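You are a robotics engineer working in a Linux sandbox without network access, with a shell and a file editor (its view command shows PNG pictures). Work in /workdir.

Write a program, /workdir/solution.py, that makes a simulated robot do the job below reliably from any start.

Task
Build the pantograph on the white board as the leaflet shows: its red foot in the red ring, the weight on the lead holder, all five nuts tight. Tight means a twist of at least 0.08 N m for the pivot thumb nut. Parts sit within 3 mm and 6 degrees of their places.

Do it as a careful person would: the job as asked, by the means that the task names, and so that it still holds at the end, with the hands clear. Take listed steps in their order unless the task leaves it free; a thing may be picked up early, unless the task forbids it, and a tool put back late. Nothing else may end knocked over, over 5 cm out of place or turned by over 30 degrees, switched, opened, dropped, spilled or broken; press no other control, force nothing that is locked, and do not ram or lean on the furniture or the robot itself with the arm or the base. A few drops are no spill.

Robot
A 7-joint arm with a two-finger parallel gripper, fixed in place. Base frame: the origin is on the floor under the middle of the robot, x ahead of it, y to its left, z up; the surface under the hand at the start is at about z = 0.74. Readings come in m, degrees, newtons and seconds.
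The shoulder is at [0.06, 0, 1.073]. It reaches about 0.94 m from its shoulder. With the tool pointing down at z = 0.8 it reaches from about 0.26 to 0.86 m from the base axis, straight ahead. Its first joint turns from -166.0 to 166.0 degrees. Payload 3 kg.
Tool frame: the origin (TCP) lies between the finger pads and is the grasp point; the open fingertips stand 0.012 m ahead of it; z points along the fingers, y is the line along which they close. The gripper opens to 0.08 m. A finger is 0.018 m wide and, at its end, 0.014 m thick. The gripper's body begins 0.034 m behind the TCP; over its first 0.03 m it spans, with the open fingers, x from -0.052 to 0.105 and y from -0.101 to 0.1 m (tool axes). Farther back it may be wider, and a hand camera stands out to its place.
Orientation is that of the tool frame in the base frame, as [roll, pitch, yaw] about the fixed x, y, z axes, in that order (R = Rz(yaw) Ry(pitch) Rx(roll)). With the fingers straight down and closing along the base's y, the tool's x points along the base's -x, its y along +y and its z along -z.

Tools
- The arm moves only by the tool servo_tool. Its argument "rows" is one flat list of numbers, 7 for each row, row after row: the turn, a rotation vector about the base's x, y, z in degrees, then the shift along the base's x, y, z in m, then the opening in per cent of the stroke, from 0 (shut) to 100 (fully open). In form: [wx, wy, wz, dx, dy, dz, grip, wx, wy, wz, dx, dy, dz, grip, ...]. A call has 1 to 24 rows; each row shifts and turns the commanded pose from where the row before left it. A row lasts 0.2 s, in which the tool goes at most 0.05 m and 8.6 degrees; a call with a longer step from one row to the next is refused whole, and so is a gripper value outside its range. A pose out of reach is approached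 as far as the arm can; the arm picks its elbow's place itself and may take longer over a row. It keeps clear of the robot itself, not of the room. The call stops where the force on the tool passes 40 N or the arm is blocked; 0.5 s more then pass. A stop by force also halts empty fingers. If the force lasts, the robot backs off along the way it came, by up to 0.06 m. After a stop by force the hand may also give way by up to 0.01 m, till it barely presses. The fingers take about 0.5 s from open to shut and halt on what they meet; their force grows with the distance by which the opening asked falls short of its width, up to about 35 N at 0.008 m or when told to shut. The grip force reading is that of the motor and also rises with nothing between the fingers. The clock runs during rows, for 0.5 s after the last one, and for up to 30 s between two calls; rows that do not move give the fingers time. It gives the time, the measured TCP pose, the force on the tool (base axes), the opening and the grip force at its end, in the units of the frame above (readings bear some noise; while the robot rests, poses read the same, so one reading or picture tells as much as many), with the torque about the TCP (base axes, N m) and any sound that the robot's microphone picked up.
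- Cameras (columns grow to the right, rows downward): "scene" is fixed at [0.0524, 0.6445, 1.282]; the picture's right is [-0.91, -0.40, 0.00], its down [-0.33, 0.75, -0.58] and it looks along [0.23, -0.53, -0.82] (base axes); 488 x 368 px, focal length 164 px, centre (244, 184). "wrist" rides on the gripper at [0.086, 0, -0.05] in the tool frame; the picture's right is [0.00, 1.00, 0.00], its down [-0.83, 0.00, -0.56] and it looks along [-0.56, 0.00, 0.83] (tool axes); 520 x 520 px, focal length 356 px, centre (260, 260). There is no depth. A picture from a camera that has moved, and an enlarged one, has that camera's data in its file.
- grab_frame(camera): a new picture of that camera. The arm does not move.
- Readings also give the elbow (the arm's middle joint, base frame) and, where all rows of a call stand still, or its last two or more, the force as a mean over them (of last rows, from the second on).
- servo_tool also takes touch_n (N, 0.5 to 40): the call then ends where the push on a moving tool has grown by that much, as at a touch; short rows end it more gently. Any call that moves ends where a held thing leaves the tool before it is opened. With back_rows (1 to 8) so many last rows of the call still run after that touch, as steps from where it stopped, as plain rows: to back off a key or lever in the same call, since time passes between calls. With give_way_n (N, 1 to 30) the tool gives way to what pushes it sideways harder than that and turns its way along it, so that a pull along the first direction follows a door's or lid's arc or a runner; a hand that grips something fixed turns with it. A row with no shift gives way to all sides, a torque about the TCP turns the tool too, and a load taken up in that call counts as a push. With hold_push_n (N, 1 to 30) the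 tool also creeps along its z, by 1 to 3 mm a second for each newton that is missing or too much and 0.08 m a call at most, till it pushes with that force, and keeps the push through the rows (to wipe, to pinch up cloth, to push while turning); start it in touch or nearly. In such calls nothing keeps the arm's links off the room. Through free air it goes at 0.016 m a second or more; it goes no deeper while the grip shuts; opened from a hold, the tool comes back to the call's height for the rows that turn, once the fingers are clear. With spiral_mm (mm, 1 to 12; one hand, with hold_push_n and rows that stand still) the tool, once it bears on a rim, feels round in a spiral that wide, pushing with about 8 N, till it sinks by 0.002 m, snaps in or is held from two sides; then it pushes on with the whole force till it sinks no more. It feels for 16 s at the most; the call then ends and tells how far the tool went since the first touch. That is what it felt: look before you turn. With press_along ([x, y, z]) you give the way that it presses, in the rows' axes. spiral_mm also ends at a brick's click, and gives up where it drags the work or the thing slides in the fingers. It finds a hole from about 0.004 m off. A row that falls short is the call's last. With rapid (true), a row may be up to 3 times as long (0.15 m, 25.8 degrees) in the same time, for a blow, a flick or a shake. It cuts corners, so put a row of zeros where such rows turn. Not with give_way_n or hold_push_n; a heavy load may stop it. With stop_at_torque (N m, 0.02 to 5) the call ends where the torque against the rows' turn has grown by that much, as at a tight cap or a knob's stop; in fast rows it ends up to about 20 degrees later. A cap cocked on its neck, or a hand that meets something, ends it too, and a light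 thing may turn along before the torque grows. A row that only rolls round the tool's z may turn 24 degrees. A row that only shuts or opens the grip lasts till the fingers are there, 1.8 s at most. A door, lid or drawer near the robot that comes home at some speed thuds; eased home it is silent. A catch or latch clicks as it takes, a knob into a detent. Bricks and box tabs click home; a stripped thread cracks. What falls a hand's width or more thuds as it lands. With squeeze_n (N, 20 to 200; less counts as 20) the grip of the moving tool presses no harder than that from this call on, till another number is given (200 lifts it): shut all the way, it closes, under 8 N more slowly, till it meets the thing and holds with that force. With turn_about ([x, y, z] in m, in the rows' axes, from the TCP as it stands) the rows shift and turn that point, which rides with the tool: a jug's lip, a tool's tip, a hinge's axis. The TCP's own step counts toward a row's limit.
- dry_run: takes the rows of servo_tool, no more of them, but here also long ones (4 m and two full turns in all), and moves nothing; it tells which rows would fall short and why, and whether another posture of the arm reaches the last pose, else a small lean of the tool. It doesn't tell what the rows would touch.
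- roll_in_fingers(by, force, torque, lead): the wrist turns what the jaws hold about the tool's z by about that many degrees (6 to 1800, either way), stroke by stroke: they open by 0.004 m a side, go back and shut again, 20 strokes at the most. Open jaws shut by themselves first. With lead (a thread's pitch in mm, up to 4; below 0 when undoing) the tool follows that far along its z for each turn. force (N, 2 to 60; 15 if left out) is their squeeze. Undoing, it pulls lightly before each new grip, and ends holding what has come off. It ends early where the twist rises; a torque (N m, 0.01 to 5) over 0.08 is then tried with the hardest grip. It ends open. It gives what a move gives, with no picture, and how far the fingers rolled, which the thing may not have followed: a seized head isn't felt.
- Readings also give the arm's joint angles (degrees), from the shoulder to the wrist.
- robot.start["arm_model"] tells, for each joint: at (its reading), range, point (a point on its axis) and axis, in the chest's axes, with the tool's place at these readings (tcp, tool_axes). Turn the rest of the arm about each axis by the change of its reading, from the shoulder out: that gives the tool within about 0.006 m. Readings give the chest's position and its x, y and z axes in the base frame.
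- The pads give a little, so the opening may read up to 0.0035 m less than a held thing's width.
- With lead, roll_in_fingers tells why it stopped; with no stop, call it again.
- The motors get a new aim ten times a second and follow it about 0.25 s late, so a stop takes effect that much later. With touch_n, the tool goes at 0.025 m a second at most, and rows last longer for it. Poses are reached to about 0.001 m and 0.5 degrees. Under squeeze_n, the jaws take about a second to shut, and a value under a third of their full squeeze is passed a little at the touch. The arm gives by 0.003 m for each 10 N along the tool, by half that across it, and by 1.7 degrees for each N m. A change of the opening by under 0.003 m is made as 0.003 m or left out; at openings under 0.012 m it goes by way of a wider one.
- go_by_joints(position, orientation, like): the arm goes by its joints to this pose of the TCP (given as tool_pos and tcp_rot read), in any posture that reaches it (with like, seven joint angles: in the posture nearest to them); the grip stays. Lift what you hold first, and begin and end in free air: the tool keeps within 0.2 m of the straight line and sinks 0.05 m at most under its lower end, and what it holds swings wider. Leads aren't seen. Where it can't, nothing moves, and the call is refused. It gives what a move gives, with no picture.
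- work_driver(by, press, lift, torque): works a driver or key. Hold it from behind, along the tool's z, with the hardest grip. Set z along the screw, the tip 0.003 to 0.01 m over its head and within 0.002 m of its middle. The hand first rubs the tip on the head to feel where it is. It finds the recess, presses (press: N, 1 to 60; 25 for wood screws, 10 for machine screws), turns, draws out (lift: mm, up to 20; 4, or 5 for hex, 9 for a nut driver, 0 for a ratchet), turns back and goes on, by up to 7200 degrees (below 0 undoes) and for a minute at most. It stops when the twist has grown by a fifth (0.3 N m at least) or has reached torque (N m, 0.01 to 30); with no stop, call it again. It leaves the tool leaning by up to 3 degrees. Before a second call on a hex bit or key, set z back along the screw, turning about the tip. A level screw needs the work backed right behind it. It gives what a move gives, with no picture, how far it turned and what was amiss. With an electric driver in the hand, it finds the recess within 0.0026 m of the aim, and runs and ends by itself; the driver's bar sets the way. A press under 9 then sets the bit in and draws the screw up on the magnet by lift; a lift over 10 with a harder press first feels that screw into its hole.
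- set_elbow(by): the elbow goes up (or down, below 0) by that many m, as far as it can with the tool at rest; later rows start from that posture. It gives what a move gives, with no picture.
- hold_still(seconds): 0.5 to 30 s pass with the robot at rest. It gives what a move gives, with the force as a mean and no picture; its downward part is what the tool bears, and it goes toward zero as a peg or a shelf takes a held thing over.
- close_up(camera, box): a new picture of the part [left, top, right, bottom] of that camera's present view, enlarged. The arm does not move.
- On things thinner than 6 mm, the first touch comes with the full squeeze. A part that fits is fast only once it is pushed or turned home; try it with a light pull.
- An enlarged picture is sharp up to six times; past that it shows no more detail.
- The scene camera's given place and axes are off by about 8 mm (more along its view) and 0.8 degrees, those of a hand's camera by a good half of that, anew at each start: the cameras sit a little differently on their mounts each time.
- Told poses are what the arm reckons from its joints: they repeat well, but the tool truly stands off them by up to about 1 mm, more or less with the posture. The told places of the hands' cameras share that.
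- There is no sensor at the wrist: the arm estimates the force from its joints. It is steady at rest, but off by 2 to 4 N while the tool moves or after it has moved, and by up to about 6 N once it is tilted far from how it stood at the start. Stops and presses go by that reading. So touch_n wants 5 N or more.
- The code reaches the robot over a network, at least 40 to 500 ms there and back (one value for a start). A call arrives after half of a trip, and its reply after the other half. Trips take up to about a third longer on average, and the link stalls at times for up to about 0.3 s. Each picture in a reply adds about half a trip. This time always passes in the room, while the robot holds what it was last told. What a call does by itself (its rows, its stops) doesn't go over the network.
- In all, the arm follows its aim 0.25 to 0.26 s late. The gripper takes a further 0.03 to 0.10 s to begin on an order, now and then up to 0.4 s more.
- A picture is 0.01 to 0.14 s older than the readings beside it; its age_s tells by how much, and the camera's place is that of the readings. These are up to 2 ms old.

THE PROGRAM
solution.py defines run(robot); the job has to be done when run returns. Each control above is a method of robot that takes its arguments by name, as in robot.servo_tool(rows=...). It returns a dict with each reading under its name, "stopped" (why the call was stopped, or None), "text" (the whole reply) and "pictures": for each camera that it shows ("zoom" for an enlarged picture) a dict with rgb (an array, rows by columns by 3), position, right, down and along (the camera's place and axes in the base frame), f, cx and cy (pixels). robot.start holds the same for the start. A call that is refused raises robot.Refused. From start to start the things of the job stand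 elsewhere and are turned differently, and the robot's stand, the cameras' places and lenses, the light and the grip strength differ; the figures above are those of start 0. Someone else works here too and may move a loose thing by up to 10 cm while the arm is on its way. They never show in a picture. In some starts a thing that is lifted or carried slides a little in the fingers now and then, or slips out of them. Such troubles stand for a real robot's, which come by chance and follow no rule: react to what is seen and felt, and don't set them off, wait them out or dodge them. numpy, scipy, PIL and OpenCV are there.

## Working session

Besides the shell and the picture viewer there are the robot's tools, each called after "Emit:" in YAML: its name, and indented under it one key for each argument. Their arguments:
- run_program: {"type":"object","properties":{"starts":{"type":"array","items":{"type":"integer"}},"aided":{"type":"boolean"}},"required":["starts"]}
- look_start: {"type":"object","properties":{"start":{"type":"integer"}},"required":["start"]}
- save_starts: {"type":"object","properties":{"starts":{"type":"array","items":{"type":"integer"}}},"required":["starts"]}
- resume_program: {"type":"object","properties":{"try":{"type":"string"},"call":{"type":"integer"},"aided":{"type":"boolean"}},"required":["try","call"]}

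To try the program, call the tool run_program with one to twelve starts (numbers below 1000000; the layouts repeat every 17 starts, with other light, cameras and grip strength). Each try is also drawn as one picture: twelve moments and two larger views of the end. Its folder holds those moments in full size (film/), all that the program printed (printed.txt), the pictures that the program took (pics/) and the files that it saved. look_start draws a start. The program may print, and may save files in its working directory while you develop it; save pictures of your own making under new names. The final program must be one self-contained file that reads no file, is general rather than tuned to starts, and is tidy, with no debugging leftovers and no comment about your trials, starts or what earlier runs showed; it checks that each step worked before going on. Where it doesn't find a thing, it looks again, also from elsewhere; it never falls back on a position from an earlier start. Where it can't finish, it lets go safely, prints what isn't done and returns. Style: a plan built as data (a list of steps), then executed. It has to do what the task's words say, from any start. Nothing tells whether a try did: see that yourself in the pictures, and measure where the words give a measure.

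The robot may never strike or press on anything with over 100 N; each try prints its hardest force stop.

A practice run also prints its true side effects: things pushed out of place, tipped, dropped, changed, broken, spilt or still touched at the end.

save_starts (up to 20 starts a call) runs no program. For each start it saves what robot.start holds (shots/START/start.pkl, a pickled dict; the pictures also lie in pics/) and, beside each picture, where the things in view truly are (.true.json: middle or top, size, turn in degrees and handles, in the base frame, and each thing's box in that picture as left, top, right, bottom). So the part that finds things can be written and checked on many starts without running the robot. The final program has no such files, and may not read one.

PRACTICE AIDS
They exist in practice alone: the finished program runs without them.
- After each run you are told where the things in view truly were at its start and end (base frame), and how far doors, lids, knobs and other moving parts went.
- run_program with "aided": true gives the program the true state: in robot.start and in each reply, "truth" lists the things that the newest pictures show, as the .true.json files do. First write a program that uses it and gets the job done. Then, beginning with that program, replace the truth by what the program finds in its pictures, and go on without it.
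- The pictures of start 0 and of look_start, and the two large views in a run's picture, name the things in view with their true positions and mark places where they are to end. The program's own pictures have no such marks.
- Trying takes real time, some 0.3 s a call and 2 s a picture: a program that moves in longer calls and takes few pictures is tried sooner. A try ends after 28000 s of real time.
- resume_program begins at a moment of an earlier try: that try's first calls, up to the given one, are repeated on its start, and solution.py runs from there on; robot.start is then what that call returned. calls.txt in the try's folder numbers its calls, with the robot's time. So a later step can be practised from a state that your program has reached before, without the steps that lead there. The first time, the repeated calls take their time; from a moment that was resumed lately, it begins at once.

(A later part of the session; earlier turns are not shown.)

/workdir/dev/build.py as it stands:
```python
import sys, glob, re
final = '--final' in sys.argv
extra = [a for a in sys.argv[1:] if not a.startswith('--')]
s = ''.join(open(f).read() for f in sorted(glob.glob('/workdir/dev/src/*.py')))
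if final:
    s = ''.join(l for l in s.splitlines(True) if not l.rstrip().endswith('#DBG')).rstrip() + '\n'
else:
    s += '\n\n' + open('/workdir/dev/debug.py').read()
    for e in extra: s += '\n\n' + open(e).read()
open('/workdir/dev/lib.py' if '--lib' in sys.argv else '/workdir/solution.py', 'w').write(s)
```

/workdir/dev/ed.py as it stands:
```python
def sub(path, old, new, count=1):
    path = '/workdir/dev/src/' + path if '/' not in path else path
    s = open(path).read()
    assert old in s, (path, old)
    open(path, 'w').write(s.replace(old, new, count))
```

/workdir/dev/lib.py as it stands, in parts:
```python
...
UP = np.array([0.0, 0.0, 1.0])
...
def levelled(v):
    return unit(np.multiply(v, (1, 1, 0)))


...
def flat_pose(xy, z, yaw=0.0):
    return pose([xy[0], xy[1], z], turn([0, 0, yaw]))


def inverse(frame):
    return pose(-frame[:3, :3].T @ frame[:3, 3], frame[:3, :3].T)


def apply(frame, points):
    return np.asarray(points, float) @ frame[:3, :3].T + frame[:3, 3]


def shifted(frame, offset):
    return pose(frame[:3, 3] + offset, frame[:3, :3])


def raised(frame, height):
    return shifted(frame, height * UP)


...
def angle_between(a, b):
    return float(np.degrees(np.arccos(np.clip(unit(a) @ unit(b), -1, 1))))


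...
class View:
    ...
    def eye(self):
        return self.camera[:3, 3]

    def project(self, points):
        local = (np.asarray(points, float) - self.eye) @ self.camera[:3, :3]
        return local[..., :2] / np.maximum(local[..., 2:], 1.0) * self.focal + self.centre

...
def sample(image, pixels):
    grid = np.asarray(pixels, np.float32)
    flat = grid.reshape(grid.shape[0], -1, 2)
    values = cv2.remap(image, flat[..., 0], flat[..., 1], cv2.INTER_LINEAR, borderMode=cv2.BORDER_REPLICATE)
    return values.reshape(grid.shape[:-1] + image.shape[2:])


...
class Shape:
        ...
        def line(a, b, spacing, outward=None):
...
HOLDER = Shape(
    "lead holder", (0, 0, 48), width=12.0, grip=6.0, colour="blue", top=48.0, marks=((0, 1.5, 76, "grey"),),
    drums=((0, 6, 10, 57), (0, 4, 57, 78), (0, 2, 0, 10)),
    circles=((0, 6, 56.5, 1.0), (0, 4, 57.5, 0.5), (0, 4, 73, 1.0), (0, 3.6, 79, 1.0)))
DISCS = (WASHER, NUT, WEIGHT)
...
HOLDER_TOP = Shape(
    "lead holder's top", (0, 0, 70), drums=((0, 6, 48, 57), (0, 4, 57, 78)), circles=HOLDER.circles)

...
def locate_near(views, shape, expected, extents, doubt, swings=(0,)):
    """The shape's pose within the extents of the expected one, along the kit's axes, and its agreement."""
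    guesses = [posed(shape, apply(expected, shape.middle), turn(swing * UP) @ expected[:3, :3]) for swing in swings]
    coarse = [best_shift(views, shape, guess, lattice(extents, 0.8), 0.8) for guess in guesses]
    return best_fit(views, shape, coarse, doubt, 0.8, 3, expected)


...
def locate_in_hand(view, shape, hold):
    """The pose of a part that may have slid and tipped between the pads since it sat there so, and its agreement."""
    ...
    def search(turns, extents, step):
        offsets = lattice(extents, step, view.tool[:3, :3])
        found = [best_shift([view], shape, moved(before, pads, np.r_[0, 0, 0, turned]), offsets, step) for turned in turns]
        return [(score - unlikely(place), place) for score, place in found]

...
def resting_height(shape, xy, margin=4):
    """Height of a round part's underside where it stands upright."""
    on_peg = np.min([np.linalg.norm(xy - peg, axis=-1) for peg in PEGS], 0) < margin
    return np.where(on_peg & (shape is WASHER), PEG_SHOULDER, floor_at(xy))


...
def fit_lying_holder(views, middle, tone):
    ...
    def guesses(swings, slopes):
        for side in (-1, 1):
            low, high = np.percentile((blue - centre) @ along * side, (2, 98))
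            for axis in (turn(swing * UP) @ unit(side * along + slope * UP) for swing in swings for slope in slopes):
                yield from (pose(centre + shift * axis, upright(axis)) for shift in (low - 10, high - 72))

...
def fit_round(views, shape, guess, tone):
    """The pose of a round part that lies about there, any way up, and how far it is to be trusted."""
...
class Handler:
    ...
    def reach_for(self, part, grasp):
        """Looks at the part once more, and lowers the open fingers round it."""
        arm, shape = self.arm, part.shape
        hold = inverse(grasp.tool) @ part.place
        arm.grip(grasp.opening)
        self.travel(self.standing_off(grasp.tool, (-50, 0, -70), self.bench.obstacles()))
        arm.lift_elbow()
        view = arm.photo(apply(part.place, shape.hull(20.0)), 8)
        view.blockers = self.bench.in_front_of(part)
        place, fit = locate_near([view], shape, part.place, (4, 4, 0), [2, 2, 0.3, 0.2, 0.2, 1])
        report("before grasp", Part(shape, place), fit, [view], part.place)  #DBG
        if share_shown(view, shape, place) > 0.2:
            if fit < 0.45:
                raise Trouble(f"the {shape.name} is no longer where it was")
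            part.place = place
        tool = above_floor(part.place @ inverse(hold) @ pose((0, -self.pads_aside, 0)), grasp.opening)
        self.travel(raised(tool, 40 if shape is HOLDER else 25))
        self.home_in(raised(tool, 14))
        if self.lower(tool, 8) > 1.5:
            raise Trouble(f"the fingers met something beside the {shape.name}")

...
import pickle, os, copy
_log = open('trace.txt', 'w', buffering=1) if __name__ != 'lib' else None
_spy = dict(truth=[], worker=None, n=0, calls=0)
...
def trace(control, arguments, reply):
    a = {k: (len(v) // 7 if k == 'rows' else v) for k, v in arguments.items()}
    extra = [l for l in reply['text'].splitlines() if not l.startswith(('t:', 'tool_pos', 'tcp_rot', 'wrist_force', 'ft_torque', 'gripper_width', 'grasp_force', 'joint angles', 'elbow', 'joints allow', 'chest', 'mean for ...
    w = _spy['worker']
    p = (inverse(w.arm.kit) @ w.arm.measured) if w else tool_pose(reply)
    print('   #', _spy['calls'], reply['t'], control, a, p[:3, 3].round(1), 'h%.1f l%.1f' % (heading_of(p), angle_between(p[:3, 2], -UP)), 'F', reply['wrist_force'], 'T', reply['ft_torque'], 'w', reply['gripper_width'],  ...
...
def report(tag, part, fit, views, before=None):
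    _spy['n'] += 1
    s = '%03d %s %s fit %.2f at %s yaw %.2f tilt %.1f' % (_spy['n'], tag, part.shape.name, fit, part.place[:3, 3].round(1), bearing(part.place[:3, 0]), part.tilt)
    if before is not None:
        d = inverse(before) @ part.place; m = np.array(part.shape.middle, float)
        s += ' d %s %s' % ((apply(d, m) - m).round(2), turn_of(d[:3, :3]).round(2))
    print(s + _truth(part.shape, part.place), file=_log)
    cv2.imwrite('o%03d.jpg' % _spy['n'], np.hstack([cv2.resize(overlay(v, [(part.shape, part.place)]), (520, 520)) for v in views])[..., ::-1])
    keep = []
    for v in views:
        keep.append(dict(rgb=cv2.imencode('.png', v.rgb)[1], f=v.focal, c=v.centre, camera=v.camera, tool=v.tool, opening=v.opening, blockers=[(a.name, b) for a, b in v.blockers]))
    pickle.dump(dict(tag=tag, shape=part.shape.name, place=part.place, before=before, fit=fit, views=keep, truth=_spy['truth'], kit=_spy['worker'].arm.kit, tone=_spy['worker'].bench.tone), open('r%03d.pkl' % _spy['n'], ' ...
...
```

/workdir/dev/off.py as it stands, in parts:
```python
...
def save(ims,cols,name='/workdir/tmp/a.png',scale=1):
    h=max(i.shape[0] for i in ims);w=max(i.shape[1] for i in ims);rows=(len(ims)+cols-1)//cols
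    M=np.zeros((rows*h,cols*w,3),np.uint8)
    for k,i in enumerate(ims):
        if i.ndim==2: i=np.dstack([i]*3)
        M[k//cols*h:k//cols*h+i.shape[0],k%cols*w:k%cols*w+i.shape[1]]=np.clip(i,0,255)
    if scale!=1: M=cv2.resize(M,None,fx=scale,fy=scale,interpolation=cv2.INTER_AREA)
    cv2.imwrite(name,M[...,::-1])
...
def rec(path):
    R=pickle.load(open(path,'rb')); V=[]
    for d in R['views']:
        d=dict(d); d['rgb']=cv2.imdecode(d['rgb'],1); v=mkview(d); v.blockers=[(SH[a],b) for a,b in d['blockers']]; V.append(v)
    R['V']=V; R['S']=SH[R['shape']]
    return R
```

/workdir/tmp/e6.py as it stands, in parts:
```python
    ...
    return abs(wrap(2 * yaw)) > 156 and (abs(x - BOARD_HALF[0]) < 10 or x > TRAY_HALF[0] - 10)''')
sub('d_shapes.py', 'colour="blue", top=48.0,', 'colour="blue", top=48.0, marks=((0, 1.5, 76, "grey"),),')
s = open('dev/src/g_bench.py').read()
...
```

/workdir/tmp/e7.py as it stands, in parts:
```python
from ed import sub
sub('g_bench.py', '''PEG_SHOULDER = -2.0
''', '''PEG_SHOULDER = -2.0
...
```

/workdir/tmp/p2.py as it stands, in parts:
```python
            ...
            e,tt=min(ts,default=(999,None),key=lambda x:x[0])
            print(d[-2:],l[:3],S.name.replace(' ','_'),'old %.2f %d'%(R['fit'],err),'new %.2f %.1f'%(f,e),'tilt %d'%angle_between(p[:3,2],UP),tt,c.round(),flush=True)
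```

View /workdir/tmp/v.png

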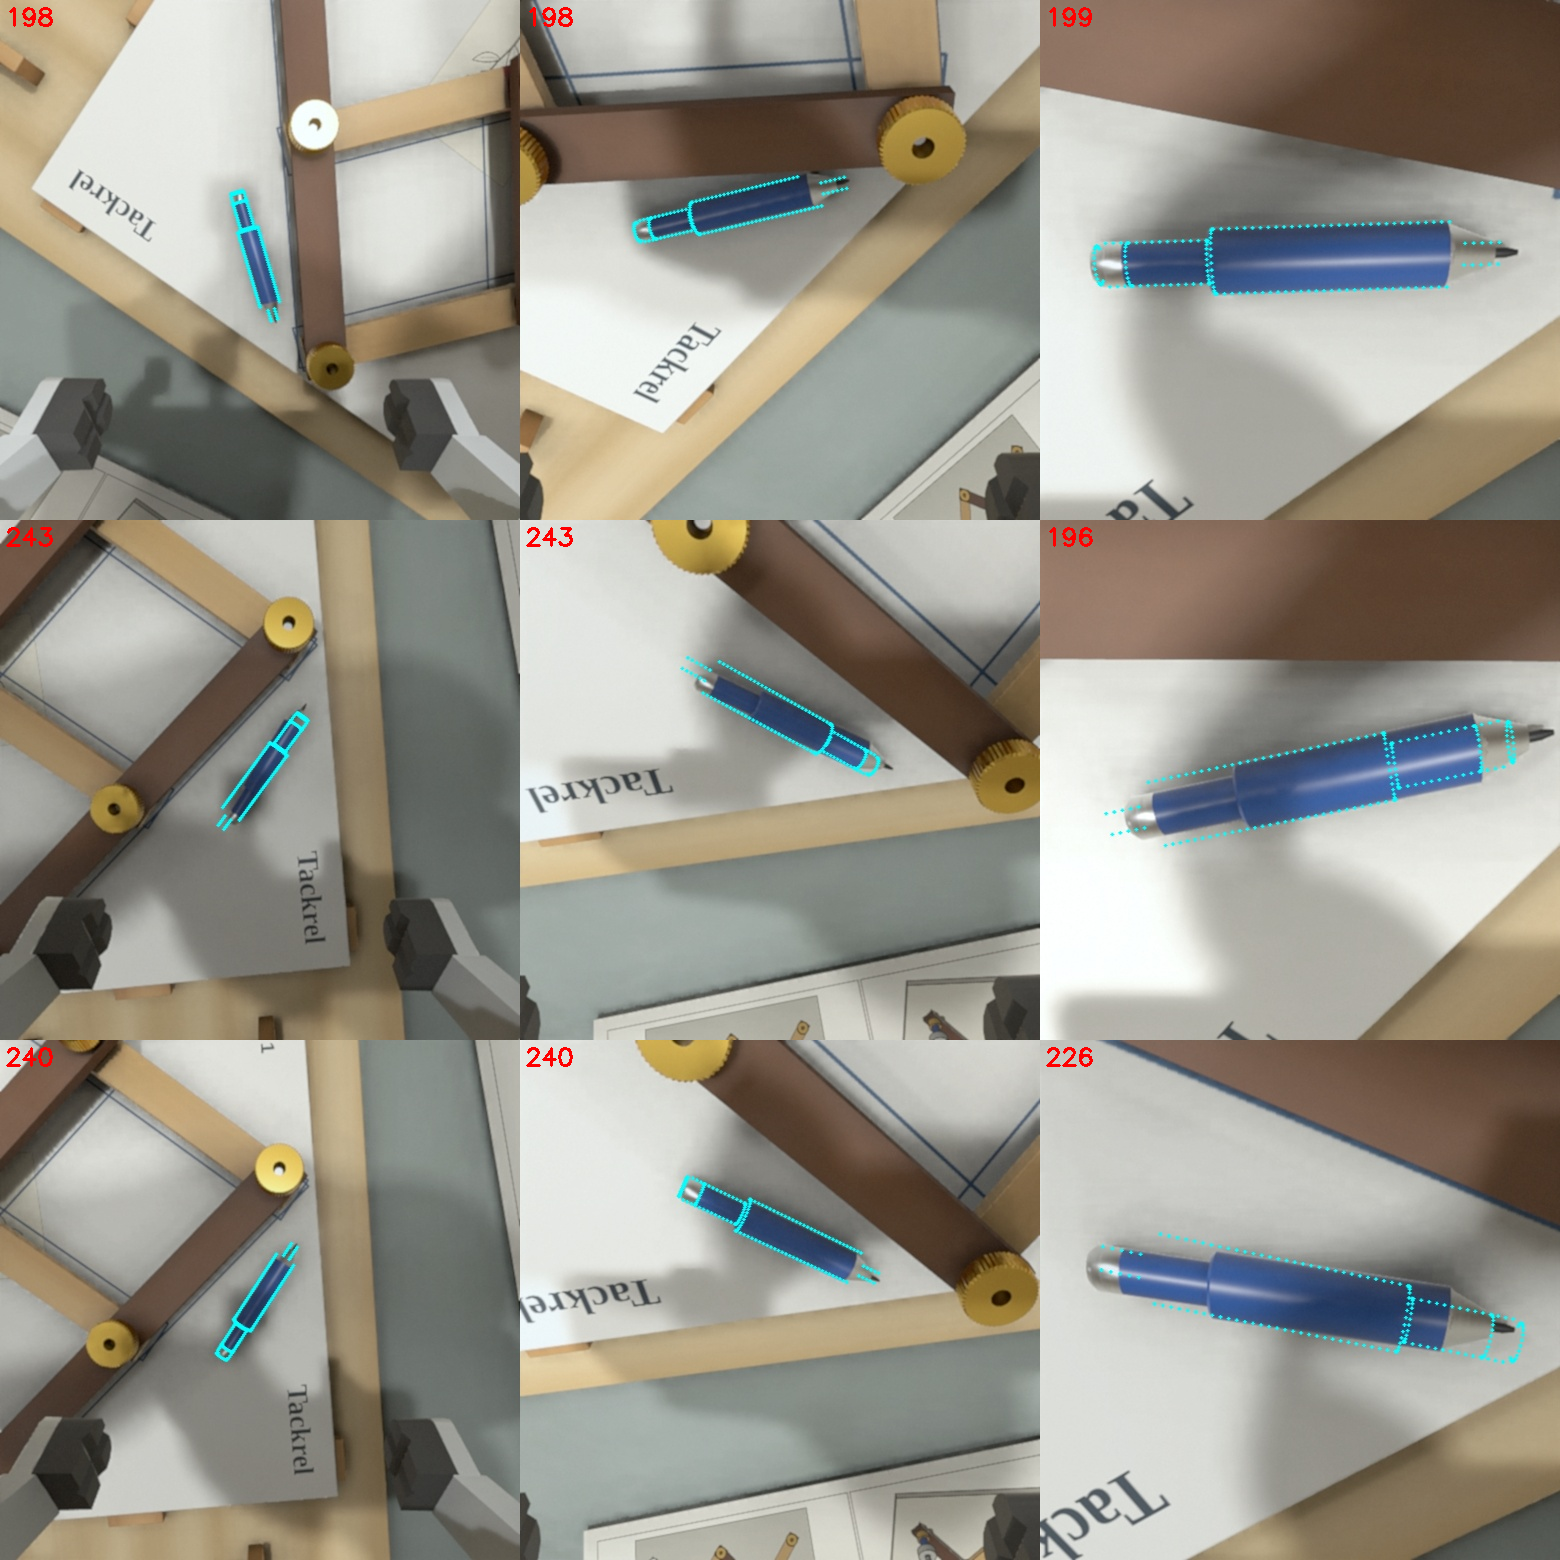

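```bash
cd /workdir && cat > tmp/hp.py <<'EOF'
import sys; sys.path.insert(0,'dev')
from off import *
ims=[]
for n in (199,211,219,241):
    R=rec('runs/029_start60/r%03d.pkl'%n); v=R['V'][0]; P=R['place']
    ax=levelled(P[:3,2]); side=np.cross(UP,ax)
    # origin: where the fitted tip's ray meets z=6
    tip=P[:3,3]; o=v.eye+(tip-v.eye)*(6-v.eye[2])/(tip[2]-v.eye[2])
    s,t=np.meshgrid(np.arange(-8,88,1/16),np.arange(-10,10,1/16))
    pts=o+s[...,None]*ax+t[...,None]*side
    im=sample(v.rgb,v.project(pts)).copy()
    for k in range(-5,88,5):
        x=int((k+8)*16); cv2.line(im,(x,0),(x,25),(255,0,0),1); cv2.putText(im,str(k),(x+2,22),0,0.5,(255,0,0),1)
    for k in (-6,-4,4,6):
        y=int((k+10)*16)
        for x in range(0,im.shape[1],40): cv2.line(im,(x,y),(x+6,y),(255,0,0),1)
    ims.append(im); print(n, (v.eye-o)@ax, (v.eye-o)@side, v.eye[2])
save(ims,1,'tmp/v.png')
EOF
python3 dev/build.py --lib && python3 tmp/hp.py
```

```text
199 41.94750250061436 -38.90786643179904 143.67682784515458
211 42.35293476094209 -40.06175727819661 143.753640784006
219 42.07829912123422 -38.25936593972282 144.88100287402796
241 48.57129380723723 -40.11797235338867 143.64753403286534
```

View /workdir/tmp/v.png

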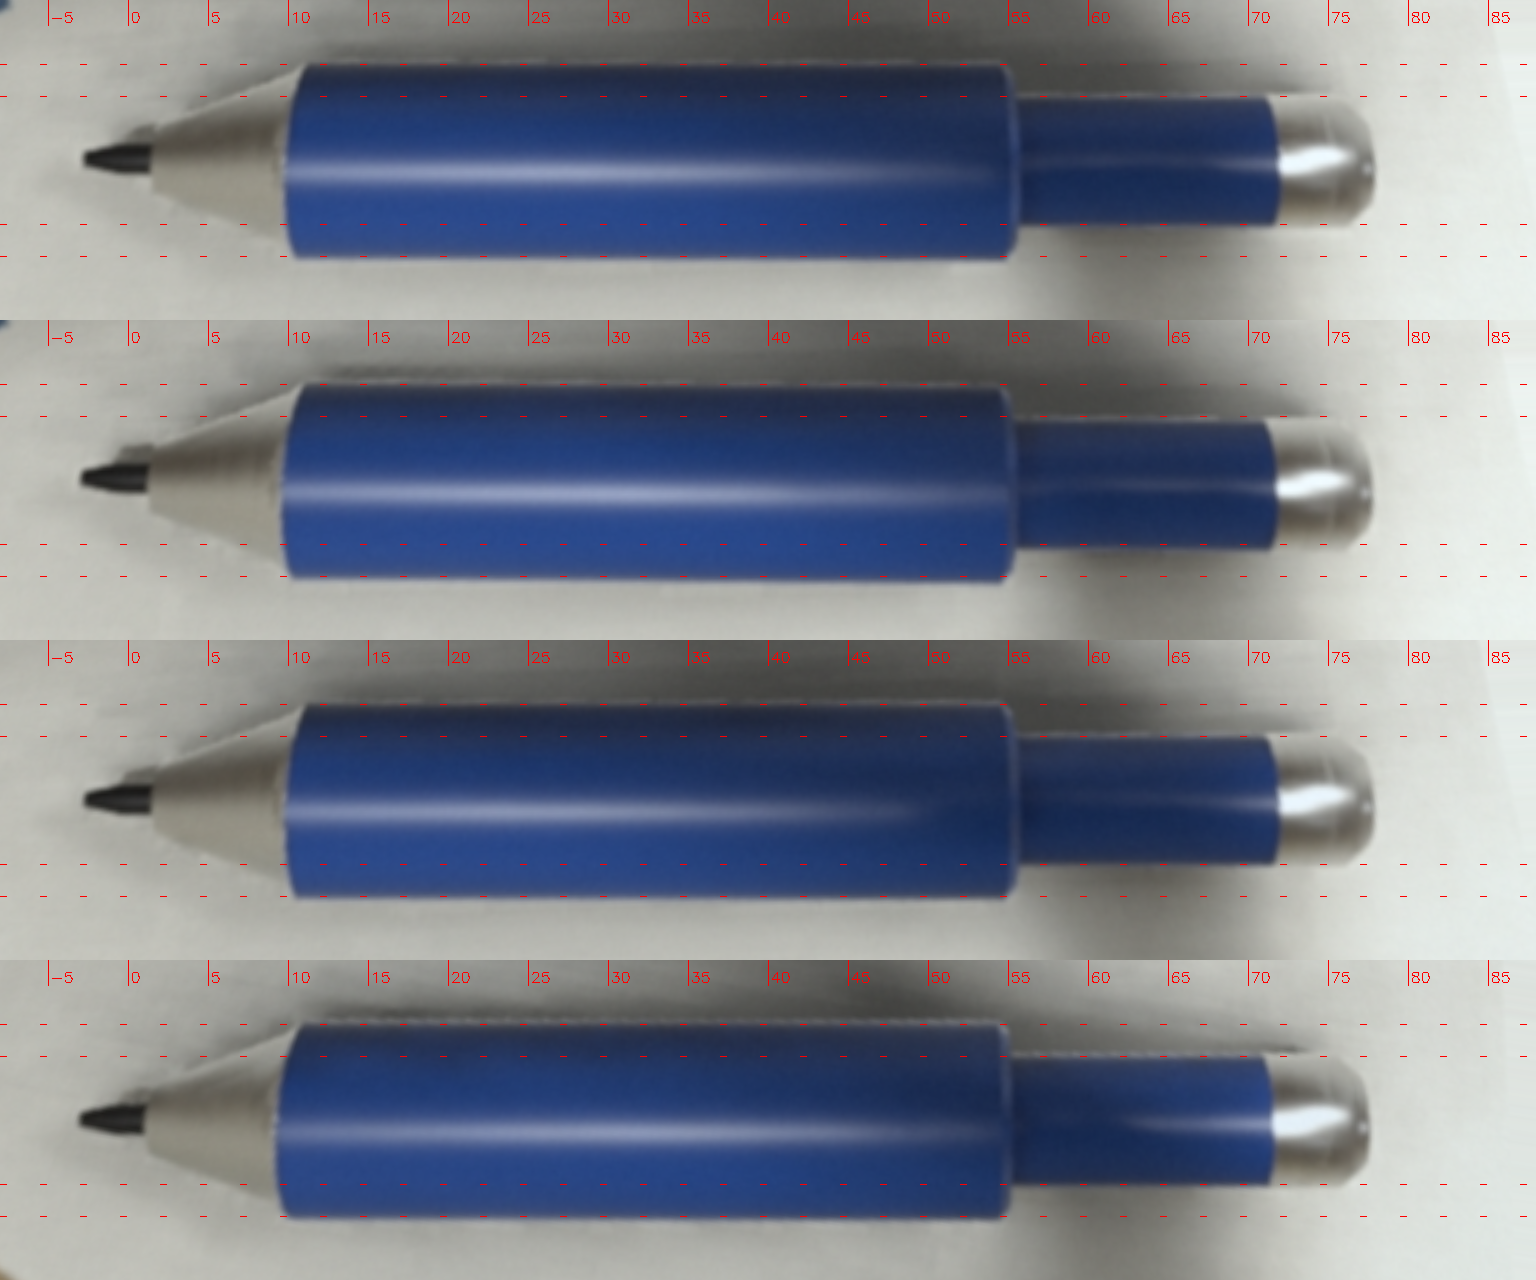

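```bash
cd /workdir && cat tmp/ih2.py | head -30; PYTHONPATH=dev python3 - <<'EOF'
from ed import sub
sub('d_shapes.py', '''    drums=((0, 6, 10, 57), (0, 4, 57, 78), (0, 2, 0, 10)),
    circles=((0, 6, 56.5, 1.0), (0, 4, 57.5, 0.5), (0, 4, 73, 1.0), (0, 3.6, 79, 1.0)))''',
'''    drums=((0, 5.9, 13.5, 57.6), (0, 3.9, 57.6, 78), (0, 0.9, 0, 4)),
    circles=((0, 5.9, 57.4, 1.0), (0, 3.9, 58, 0.5), (0, 3.9, 73.8, 1.0), (0, 3.4, 79.3, 1.0), (0, 5.9, 13.5, 2.0)))''')
sub('d_shapes.py', '''drums=((0, 6, 48, 57), (0, 4, 57, 78)), circles=HOLDER.circles)''', '''drums=((0, 5.9, 48, 57.6), HOLDER.drums[1]), circles=HOLDER.circles[:4])''')
sub('g_bench.py', 'for shift in (low - 10, high - 72))', 'for shift in (low - 14.5, high - 72.5))')
EOF
cp dev/lib.py tmp/lib_old.py; python3 dev/build.py --lib
cat > tmp/h1.py <<'EOF'
import sys,glob,re; sys.path.insert(0,'dev')
from off import *
np.set_printoptions(suppress=True, precision=1, linewidth=200)
def err(R,place):
    c=apply(place,(0,0,40)); ts=[apply(inverse(R['kit']),1000*np.array(t['centre'])) for t in R['truth'] if t['name']=='lead holder']
    return c-ts[0] if ts else np.full(3,np.nan)
tag=sys.argv[1]; E=[]
for f in sorted(glob.glob('runs/029_start*/trace.txt')):
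    for l in open(f):
        if re.match(r'\d+ %s lead holder'%tag,l):
            R=rec(f.replace('trace.txt','r%s.pkl'%l[:3])); V=R['V']; S=R['S']
            if tag=='in hand':
                p,fit=locate_in_hand(V[0],S,inverse(V[0].tool)@R['before'])
            elif tag=='seated':
                p,fit=locate_near(V,S,raised(R['before'],2.8),(2.5,2.5,3.3),[1.2,1.2,4,.5,.5,1])
            elif tag=='seat':
                p,fit=locate_near(V,S,R['before'],(10,10,0),[6,6,.4,.3,.3,.1])
            elif tag=='before grasp':
                p,fit=locate_near(V,S,R['before'],(4,4,0),[2,2,.3,.2,.2,1])
            else:
                p,fit=fit_round(V,S,flat_pose(apply(R['place'],S.middle),resting_height(S,apply(R['place'],S.middle)[:2])),R['tone'])
            e0,e1=err(R,R['place']),err(R,p); E.append((e0,e1))
            print(f[14:16],l[:3],'old %.2f'%R['fit'],e0,'tilt %.1f'%angle_between(R['place'][:3,2],UP),'| new %.2f'%fit,e1,'tilt %.1f'%angle_between(p[:3,2],UP),'turned %d'%angle_between(p[:3,2],R['place'][:3,2]))
E=np.array(E); print('mean',np.nanmean(E,0).ravel(),'rms',np.sqrt(np.nanmean(E**2,0)).ravel())
EOF
python3 tmp/h1.py 'in hand'
```

```text
import sys; sys.path.insert(0,'dev')
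from off import *
import lib
def err(R,place):
    c=apply(place,lib._centres[R['shape']]); ts=[apply(inverse(R['kit']),1000*np.array(t['centre'])) for t in R['truth'] if t['name']==lib._names[R['shape']]]
    return min((c-p for p in ts),key=np.linalg.norm).round(1) if ts else None
if __name__=='__main__':
  ims=[]
  for a in sys.argv[1:]:
    R=rec('runs/%s_start%s/r%03d.pkl'%(*a.split('/')[:2],int(a.split('/')[2]))); v=R['V'][0]; S=R['S']; hold=inverse(v.tool)@R['before']
    near=locate([v],S,[R['before']],2.4,0,[1.5,1,0.5,0.5,2,0.5],0.8,1)
    got=locate_in_hand(v,S,hold)
    print(a,S.name,'before %.2f'%agreement([v],S,R['before']),'near %.2f'%near[1],err(R,near[0]),len(visible_edges(v,S,near[0])[0]),'got %.2f'%got[1],err(R,got[0]),len(visible_edges(v,S,got[0])[0]),'pads',apply(inverse(v.tool)@got[0],S.middle).round(1))
    ims+=[lib.overlay(v,[(S,near[0])]),lib.overlay(v,[(S,got[0])])]
  save(ims,4,'tmp/v.png',0.75)
51 194 old 0.82 [-1.6  0.2 -0.2] tilt 1.8 | new 0.88 [-0.6 -1.2 -0.6] tilt 0.3 turned 1
51 196 old 0.87 [-0.6  2.   1. ] tilt 0.3 | new 0.82 [-0.  -0.4  0.6] tilt 3.1 turned 3
54 205 old 0.81 [-0.8 -0.1  0.7] tilt 0.2 | new 0.88 [-0.1 -0.8  0.7] tilt 1.2 turned 1
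54 207 old 0.83 [-0.6 -0.1  1.2] tilt 0.5 | new 0.91 [-0.4 -0.5  1.1] tilt 1.4 turned 1
58 290 old 0.89 [-0.2  0.9  1.2] tilt 0.4 | new 0.92 [ 0.7 -0.8  0.5] tilt 0.8 turned 0
58 294 old 0.75 [ 1.5 -0.2  0.2] tilt 91.6 | new 0.75 [ 2.9 -0.6  1.3] tilt 89.2 turned 2
58 297 old 0.77 [ 0.2 -1.3 -0.5] tilt 86.8 | new 0.81 [-1.4 -3.6  0.9] tilt 89.9 turned 3
58 321 old 0.81 [-0.4 -1.2 -0.1] tilt 90.1 | new 0.75 [-0.1 -0.3 -0.1] tilt 90.0 turned 0
58 323 old 0.82 [ 0.7 -0.8  1.4] tilt 0.2 | new 0.79 [ 0.8 -0.2  1.5] tilt 1.4 turned 1
60 191 old 0.86 [-0.2  2.7  1.2] tilt 2.0 | new 0.92 [ 0.5 -0.1  0.5] tilt 0.8 turned 1
61 194 old 0.88 [-0.   0.1  0.3] tilt 0.8 | new 0.93 [ 0.3 -0.6 -0.1] tilt 1.0 turned 0
61 196 old 0.84 [-0.5  2.  -0.2] tilt 0.6 | new 0.88 [ 0.3 -1.1  0.3] tilt 0.6 turned 1
63 226 old 0.84 [ 0.7 -0.7  0.3] tilt 0.8 | new 0.90 [ 1.1 -1.3  0.2] tilt 1.3 turned 1
63 228 old 0.86 [ 0.8 -0.3  0.8] tilt 0.2 | new 0.89 [ 1.  -0.7  0.6] tilt 1.5 turned 1
66 205 old 0.89 [-0.9  0.8  2.1] tilt 0.4 | new 0.94 [-0.7 -0.1  1.7] tilt 0.9 turned 0
66 209 old 0.74 [-0.6  0.6  0.4] tilt 90.6 | new 0.79 [1.3 0.1 1.4] tilt 89.6 turned 0
66 211 old 0.82 [-0.4  0.5  1. ] tilt 1.2 | new 0.81 [0.4 0.8 1.4] tilt 0.5 turned 0
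67 191 old 0.81 [0.7 0.8 0.8] tilt 1.9 | new 0.93 [ 1.6 -0.7  0.3] tilt 0.8 turned 1
67 193 old 0.86 [ 0.7 -1.5  1.3] tilt 1.9 | new 0.91 [ 0.9 -2.1  1. ] tilt 0.8 turned 1
68 182 old 0.81 [0.3 0.1 1.3] tilt 0.3 | new 0.89 [ 0.8 -0.7  1.2] tilt 1.0 turned 0
68 184 old 0.83 [ 0.2 -0.7  1.2] tilt 0.7 | new 0.88 [ 0.6 -1.1  0.9] tilt 0.8 turned 1
70 175 old 0.77 [-1.7  2.   1.1] tilt 1.3 | new 0.93 [-0.7  0.3  0.7] tilt 0.6 turned 0
70 177 old 0.85 [-0.1 -0.   1.9] tilt 1.9 | new 0.89 [ 0.3 -0.5  1.8] tilt 0.4 turned 1
79 194 old 0.88 [ 0.  -0.4  0.8] tilt 0.7 | new 0.92 [ 0.3 -0.8  0.3] tilt 0.8 turned 0
79 196 old 0.82 [-0.3 -1.   1. ] tilt 0.4 | new 0.91 [-0.2 -1.5  0.7] tilt 1.0 turned 1
mean [-0.1  0.2  0.8  0.4 -0.7  0.8] rms [0.7 1.1 1.  0.9 1.1 1. ]
```

```bash
cd /workdir && cat > tmp/h2.py <<'EOF'
import sys,glob,re; sys.path.insert(0,'dev')
from off import *
import lib, dataclasses
np.set_printoptions(suppress=True, precision=2, linewidth=200)
Rs=[]
for f in sorted(glob.glob('runs/029_start*/trace.txt')):
    L=[l for l in open(f) if re.match(r'\d+ (in hand|before grasp) lead holder',l)]
    if len(L)>=2:
        B=rec(f.replace('trace.txt','r%s.pkl'%L[0][:3]))
        Rs.append((B,[rec(f.replace('trace.txt','r%s.pkl'%l[:3])) for l in L[1:3] if 'in hand' in l and float(re.search(r'tilt ([\d.]+)',l)[1])<20]))
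for zl,r in ((13.5,5.9),(14,5.9),(13,5.9),(13.5,6.0),(14,6.0)):
    S=dataclasses.replace(HOLDER,drums=((0,r,zl,57.6),(0,r-2,57.6,78),(0,0.9,0,4)),circles=((0,r,57.4,1.0),(0,r-2,58,.5),(0,r-2,73.8,1.0),(0,3.4,79.3,1.0),(0,r,zl,2.0)))
    D=[]
    for B,Hs in Rs:
        if not Hs: continue
        hold=inverse(Hs[0]['V'][0].tool)@Hs[0]['before']
        hold=shifted(hold,(0,0,0.7))
        for R in Hs:
            v=R['V'][0]; p,fit=locate_in_hand(v,S,hold); h=inverse(v.tool)@p
            D.append([*(apply(h,(0,0,14))-apply(hold,(0,0,14))),*(apply(h,(0,0,48))-apply(hold,(0,0,48))),fit])
    D=np.array(D); print(zl,r,len(D),'mean',D.mean(0),'sd',D.std(0))
EOF
python3 tmp/h2.py
```

```text
13.5 5.9 19 mean [ 0.06 -0.03 -0.51  0.41 -0.03 -0.5   0.89] sd [0.53 0.47 0.51 0.61 0.21 0.51 0.04]
14 5.9 19 mean [ 0.54 -0.02 -0.53  0.63 -0.03 -0.53  0.9 ] sd [0.52 0.48 0.54 0.58 0.21 0.54 0.02]
13 5.9 19 mean [-0.34 -0.04 -0.56  0.26 -0.04 -0.56  0.89] sd [0.58 0.46 0.52 0.63 0.21 0.52 0.03]
13.5 6.0 19 mean [-0.35 -0.   -0.15 -0.25 -0.03 -0.15  0.9 ] sd [0.58 0.47 0.48 0.7  0.21 0.48 0.03]
14 6.0 19 mean [ 0.09 -0.01 -0.12 -0.12 -0.03 -0.12  0.9 ] sd [0.53 0.48 0.5  0.6  0.21 0.5  0.03]
```

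```bash
cd /workdir && PYTHONPATH=dev python3 - <<'EOF'
from ed import sub
sub('d_shapes.py', '''    drums=((0, 5.9, 13.5, 57.6), (0, 3.9, 57.6, 78), (0, 0.9, 0, 4)),
    circles=((0, 5.9, 57.4, 1.0), (0, 3.9, 58, 0.5), (0, 3.9, 73.8, 1.0), (0, 3.4, 79.3, 1.0), (0, 5.9, 13.5, 2.0)))''',
'''    drums=((0, 6, 14, 57.6), (0, 4, 57.6, 78), (0, 0.9, 0, 4)),
    circles=((0, 6, 57.4, 1.0), (0, 4, 58, 0.5), (0, 4, 73.8, 1.0), (0, 3.4, 79.3, 1.0), (0, 6, 14, 2.0)))''')
sub('d_shapes.py', '''drums=((0, 5.9, 48, 57.6), HOLDER.drums[1])''', '''drums=((0, 6, 48, 57.6), (0, 4, 57.6, 78))''')
sub('g_bench.py', 'for shift in (low - 14.5, high - 72.5))', 'for shift in (low - 15, high - 73))')
EOF
python3 dev/build.py --lib; (python3 tmp/h1.py 'seated' > tmp/o1.txt; python3 tmp/h1.py 'before grasp' > tmp/o2.txt) & python3 tmp/h1.py inspect; wait; cat tmp/o1.txt tmp/o2.txt
```

```text
51 191 old 0.45 [ 1.5 -3.9 -2.4] tilt 8.3 | new 0.62 [ 0.2 -1.3 -0.8] tilt 0.4 turned 8
51 192 old 0.66 [-0.5 -0.7  0. ] tilt 1.1 | new 0.66 [-0.  -0.9 -0.7] tilt 0.2 turned 1
54 203 old 0.79 [-1.3  0.2  0.3] tilt 0.8 | new 0.81 [-1.1 -0.1 -0.4] tilt 0.3 turned 0
58 288 old 0.81 [ 1.   0.2 -0.3] tilt 0.7 | new 0.82 [ 1.7  0.2 -0.7] tilt 0.7 turned 1
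58 292 old 0.72 [ 3.4 -0.3 -0.4] tilt 90.1 | new 0.65 [ 2.6 -0.2 -0.5] tilt 90.2 turned 0
58 295 old 0.76 [-0.3 -1.4 -0.7] tilt 89.8 | new 0.75 [ 0.1 -0.6 -0.6] tilt 89.0 turned 0
58 319 old 0.68 [ 0.8 -1.7 -0.4] tilt 90.5 | new 0.75 [ 1.2 -1.   0.1] tilt 90.0 turned 0
60 189 old 0.63 [ 0.5 -0.5 -0.2] tilt 0.8 | new 0.67 [ 0.4 -0.6 -0.4] tilt 0.8 turned 0
60 193 old 0.57 [-6.5  3.2  2.8] tilt 93.3 | new 0.75 [ 0.3 -1.4  0.5] tilt 89.8 turned 176
60 195 old 0.58 [ 5.3 -4.8  0.9] tilt 89.7 | new 0.63 [ 0.2 -0.6  0.1] tilt 89.7 turned 179
60 198 old 0.52 [ 1.3 -0.2 -0. ] tilt 89.7 | new 0.54 [ 0.1 -0.6  0.1] tilt 90.3 turned 0
60 210 old 0.56 [ 0.7 -1.1  0. ] tilt 89.3 | new 0.58 [-0.  -0.6  0.1] tilt 89.6 turned 0
60 213 old 0.56 [ 0.5 -0.6  0.5] tilt 90.1 | new 0.61 [-0.2 -0.4  0.5] tilt 89.9 turned 1
60 215 old 0.56 [ 5.1 -5.4  0.7] tilt 89.9 | new 0.63 [ 0.4 -1.   0.1] tilt 89.8 turned 177
60 218 old 0.54 [ 1.  -0.8 -0.1] tilt 89.8 | new 0.55 [ 0.5 -0.4  0. ] tilt 90.1 turned 0
60 221 old 0.55 [ 0.3 -1.5  0.4] tilt 90.3 | new 0.62 [-0.3 -1.3  0.2] tilt 90.2 turned 1
60 223 old 0.57 [ 0.8 -0.5  0.6] tilt 90.5 | new 0.64 [-0.2 -0.6  0.1] tilt 89.7 turned 0
60 225 old 0.52 [-0.1  0.6  0.7] tilt 89.6 | new 0.54 [ 1.1 -0.1  0.2] tilt 90.2 turned 176
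60 237 old 0.56 [ 6.5 -4.9  0.7] tilt 90.0 | new 0.56 [ 0.5 -1.   0.2] tilt 89.6 turned 177
60 240 old 0.63 [ 1.1 -1.6 -0.1] tilt 89.8 | new 0.64 [ 0.5 -1.2  0. ] tilt 89.4 turned 0
60 243 old 0.56 [ 5.1 -4.8  0.5] tilt 89.6 | new 0.62 [ 0.1 -0.8  0.4] tilt 89.6 turned 176
61 192 old 0.76 [ 0.4 -0.1 -0.8] tilt 0.2 | new 0.74 [ 0.4 -0.3 -1.3] tilt 0.2 turned 0
63 224 old 0.78 [ 0.6 -0.   0.4] tilt 0.5 | new 0.81 [ 0.6 -0.  -0.3] tilt 0.3 turned 0
66 203 old 0.80 [-0.4  0.2  0.5] tilt 0.8 | new 0.83 [-0.6 -0.4  0. ] tilt 0.8 turned 1
66 207 old 0.77 [ 0.1 -0.5  0.4] tilt 90.4 | new 0.87 [-0.7 -0.2  1.1] tilt 91.0 turned 0
67 189 old 0.79 [ 1.7 -0.4  0.2] tilt 0.5 | new 0.80 [ 1.9 -0.5 -0.4] tilt 0.6 turned 0
68 180 old 0.77 [-0.5 -0.3  0.8] tilt 0.6 | new 0.81 [-0.1 -0.2  0.1] tilt 0.6 turned 0
70 173 old 0.75 [-0.7  0.5  0.2] tilt 0.6 | new 0.77 [-0.6  0.4 -0.4] tilt 0.6 turned 0
79 192 old 0.79 [ 0.3 -0.   0.1] tilt 0.2 | new 0.83 [ 0.3 -0.2 -0.5] tilt 0.5 turned 0
mean [ 1.  -1.1  0.2  0.3 -0.6 -0.1] rms [2.6 2.2 0.8 0.8 0.7 0.5]
51 197 old 0.74 [-1.   0.9 -0.4] tilt 0.9 | new 0.77 [-0.9  0.7 -1.1] tilt 1.1 turned 0
54 208 old 0.78 [-0.4  0.2  0.6] tilt 0.5 | new 0.83 [-0.3  0.2 -0.2] tilt 0.5 turned 0
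58 324 old 0.74 [ 0.7 -0.5  0.6] tilt 0.1 | new 0.78 [ 0.6 -0.5  0.1] tilt 0.4 turned 0
61 197 old 0.74 [-0.1  0.9 -0.4] tilt 0.5 | new 0.78 [-0.1  0.9 -1.2] tilt 0.4 turned 0
63 229 old 0.71 [ 0.5 -0.2  0.8] tilt 0.2 | new 0.74 [ 0.6 -0.3 -0. ] tilt 0.3 turned 0
66 212 old 0.80 [-0.1  0.2  0.6] tilt 0.3 | new 0.77 [-0.   0.2  0. ] tilt 0.2 turned 0
67 194 old 0.77 [ 0.4 -1.   0.1] tilt 0.2 | new 0.77 [ 0.4 -1.  -0.5] tilt 0.2 turned 0
68 185 old 0.75 [ 0.2 -0.5  0.1] tilt 0.1 | new 0.79 [ 0.4 -0.7 -0.7] tilt 0.4 turned 0
70 178 old 0.74 [0.1 0.5 0.8] tilt 0.7 | new 0.78 [-0.   0.3  0.1] tilt 0.8 turned 0
79 197 old 0.80 [ 0.3 -0.9  0.6] tilt 0.3 | new 0.86 [ 0.3 -0.9 -0.2] tilt 0.4 turned 0
mean [ 0.1 -0.   0.3  0.1 -0.1 -0.4] rms [0.5 0.7 0.6 0.4 0.6 0.6]
51 193 old 0.85 [-0.4 -1.2  0.2] tilt 0.8 | new 0.84 [-0.3 -1.3  0. ] tilt 0.9 turned 0
54 204 old 0.89 [-1.  -0.3  0.5] tilt 0.7 | new 0.86 [-0.9 -0.5  0.4] tilt 0.7 turned 0
58 289 old 0.77 [ 0.7 -0.4 -0.2] tilt 0.4 | new 0.85 [ 1.  -0.9 -0.2] tilt 0.3 turned 0
58 293 old 0.76 [ 2.6 -0.4 -3.1] tilt 90.1 | new 0.80 [ 1.4 -0.2  0.6] tilt 90.1 turned 0
58 296 old 0.77 [ 0.1 -1.8 -1.8] tilt 89.7 | new 0.84 [ 0.1 -1.6  0.5] tilt 89.7 turned 0
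58 320 old 0.75 [ 0.3 -1.5 -1.2] tilt 90.5 | new 0.85 [ 0.7 -0.9 -0.1] tilt 90.1 turned 0
60 190 old 0.87 [ 0.2 -0.5 -0. ] tilt 0.7 | new 0.84 [ 0.2 -0.8  0. ] tilt 0.7 turned 0
60 194 old 0.70 [-6.7  3.1  3.5] tilt 93.3 | new 0.87 [-6.5  4.   0.6] tilt 93.3 turned 0
60 196 old 0.42 [ 5.7 -3.5 -2.6] tilt 89.7 | new 0.33 [ 6.2 -4.5 -0.3] tilt 89.8 turned 0
60 199 old 0.74 [ 2.1 -0.2 -4.3] tilt 89.7 | new 0.68 [ 0.1 -0.8  0.5] tilt 89.7 turned 0
60 211 old 0.71 [ 1.9 -0.  -4.1] tilt 89.3 | new 0.67 [-0.2 -0.5  0.7] tilt 89.3 turned 0
60 214 old 0.45 [ 0.4 -0.7  1. ] tilt 90.2 | new 0.51 [-0.2 -0.3  1. ] tilt 90.2 turned 0
60 216 old 0.33 [ 5.1 -5.5  0.7] tilt 89.9 | new 0.34 [ 5.6 -5.9  0.5] tilt 89.9 turned 0
60 219 old 0.72 [ 1.8 -0.9 -4.4] tilt 89.8 | new 0.56 [ 0.1 -1.1  0.5] tilt 89.8 turned 0
60 222 old 0.52 [ 0.2 -2.   1.2] tilt 90.4 | new 0.56 [-0.1 -1.4  0.4] tilt 90.4 turned 0
60 224 old 0.73 [ 1.5 -0.2 -3.9] tilt 90.5 | new 0.69 [-0.1 -0.9  0.6] tilt 90.4 turned 0
60 226 old 0.28 [-1.  -0.2  1.9] tilt 89.6 | new 0.23 [-0.5 -0.7  2.1] tilt 89.7 turned 0
60 238 old 0.30 [ 5.8 -5.4  1.4] tilt 90.0 | new 0.33 [ 6.4 -5.7  0.8] tilt 90.0 turned 0
60 241 old 0.70 [ 2.3 -0.5 -4.5] tilt 89.8 | new 0.69 [ 0.3 -1.2  0.7] tilt 89.8 turned 0
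60 244 old 0.29 [ 5.2 -4.7 -0.1] tilt 89.6 | new 0.35 [ 5.6 -5.6  1. ] tilt 89.7 turned 0
61 193 old 0.86 [ 0.5 -0.6 -0.5] tilt 0.2 | new 0.81 [ 0.7 -0.7 -0.6] tilt 0.2 turned 0
63 225 old 0.87 [ 0.3 -0.5  0.5] tilt 0.4 | new 0.89 [ 0.4 -0.8  0.3] tilt 0.4 turned 0
66 204 old 0.85 [-0.8 -0.2  0.9] tilt 0.5 | new 0.83 [-0.8 -0.4  0.7] tilt 0.6 turned 0
66 208 old 0.76 [ 0.1 -0.5 -2.4] tilt 90.5 | new 0.79 [-0.1 -0.5  0.6] tilt 90.4 turned 0
67 190 old 0.87 [ 2.  -0.8  0.4] tilt 0.4 | new 0.82 [ 2.  -0.9  0.3] tilt 0.4 turned 0
68 181 old 0.88 [-0.1 -0.7  0.8] tilt 0.2 | new 0.84 [ 0.  -0.9  0.9] tilt 0.2 turned 0
70 174 old 0.86 [-0.4 -0.1  0.4] tilt 0.5 | new 0.83 [-0.3 -0.3  0.5] tilt 0.6 turned 0
79 193 old 0.87 [ 0.5 -0.2  0.5] tilt 0.0 | new 0.83 [ 0.6 -0.4  0.3] tilt 0.1 turned 0
mean [ 1.  -1.1 -0.7  0.8 -1.3  0.5] rms [2.7 2.1 2.2 2.6 2.3 0.7]
```

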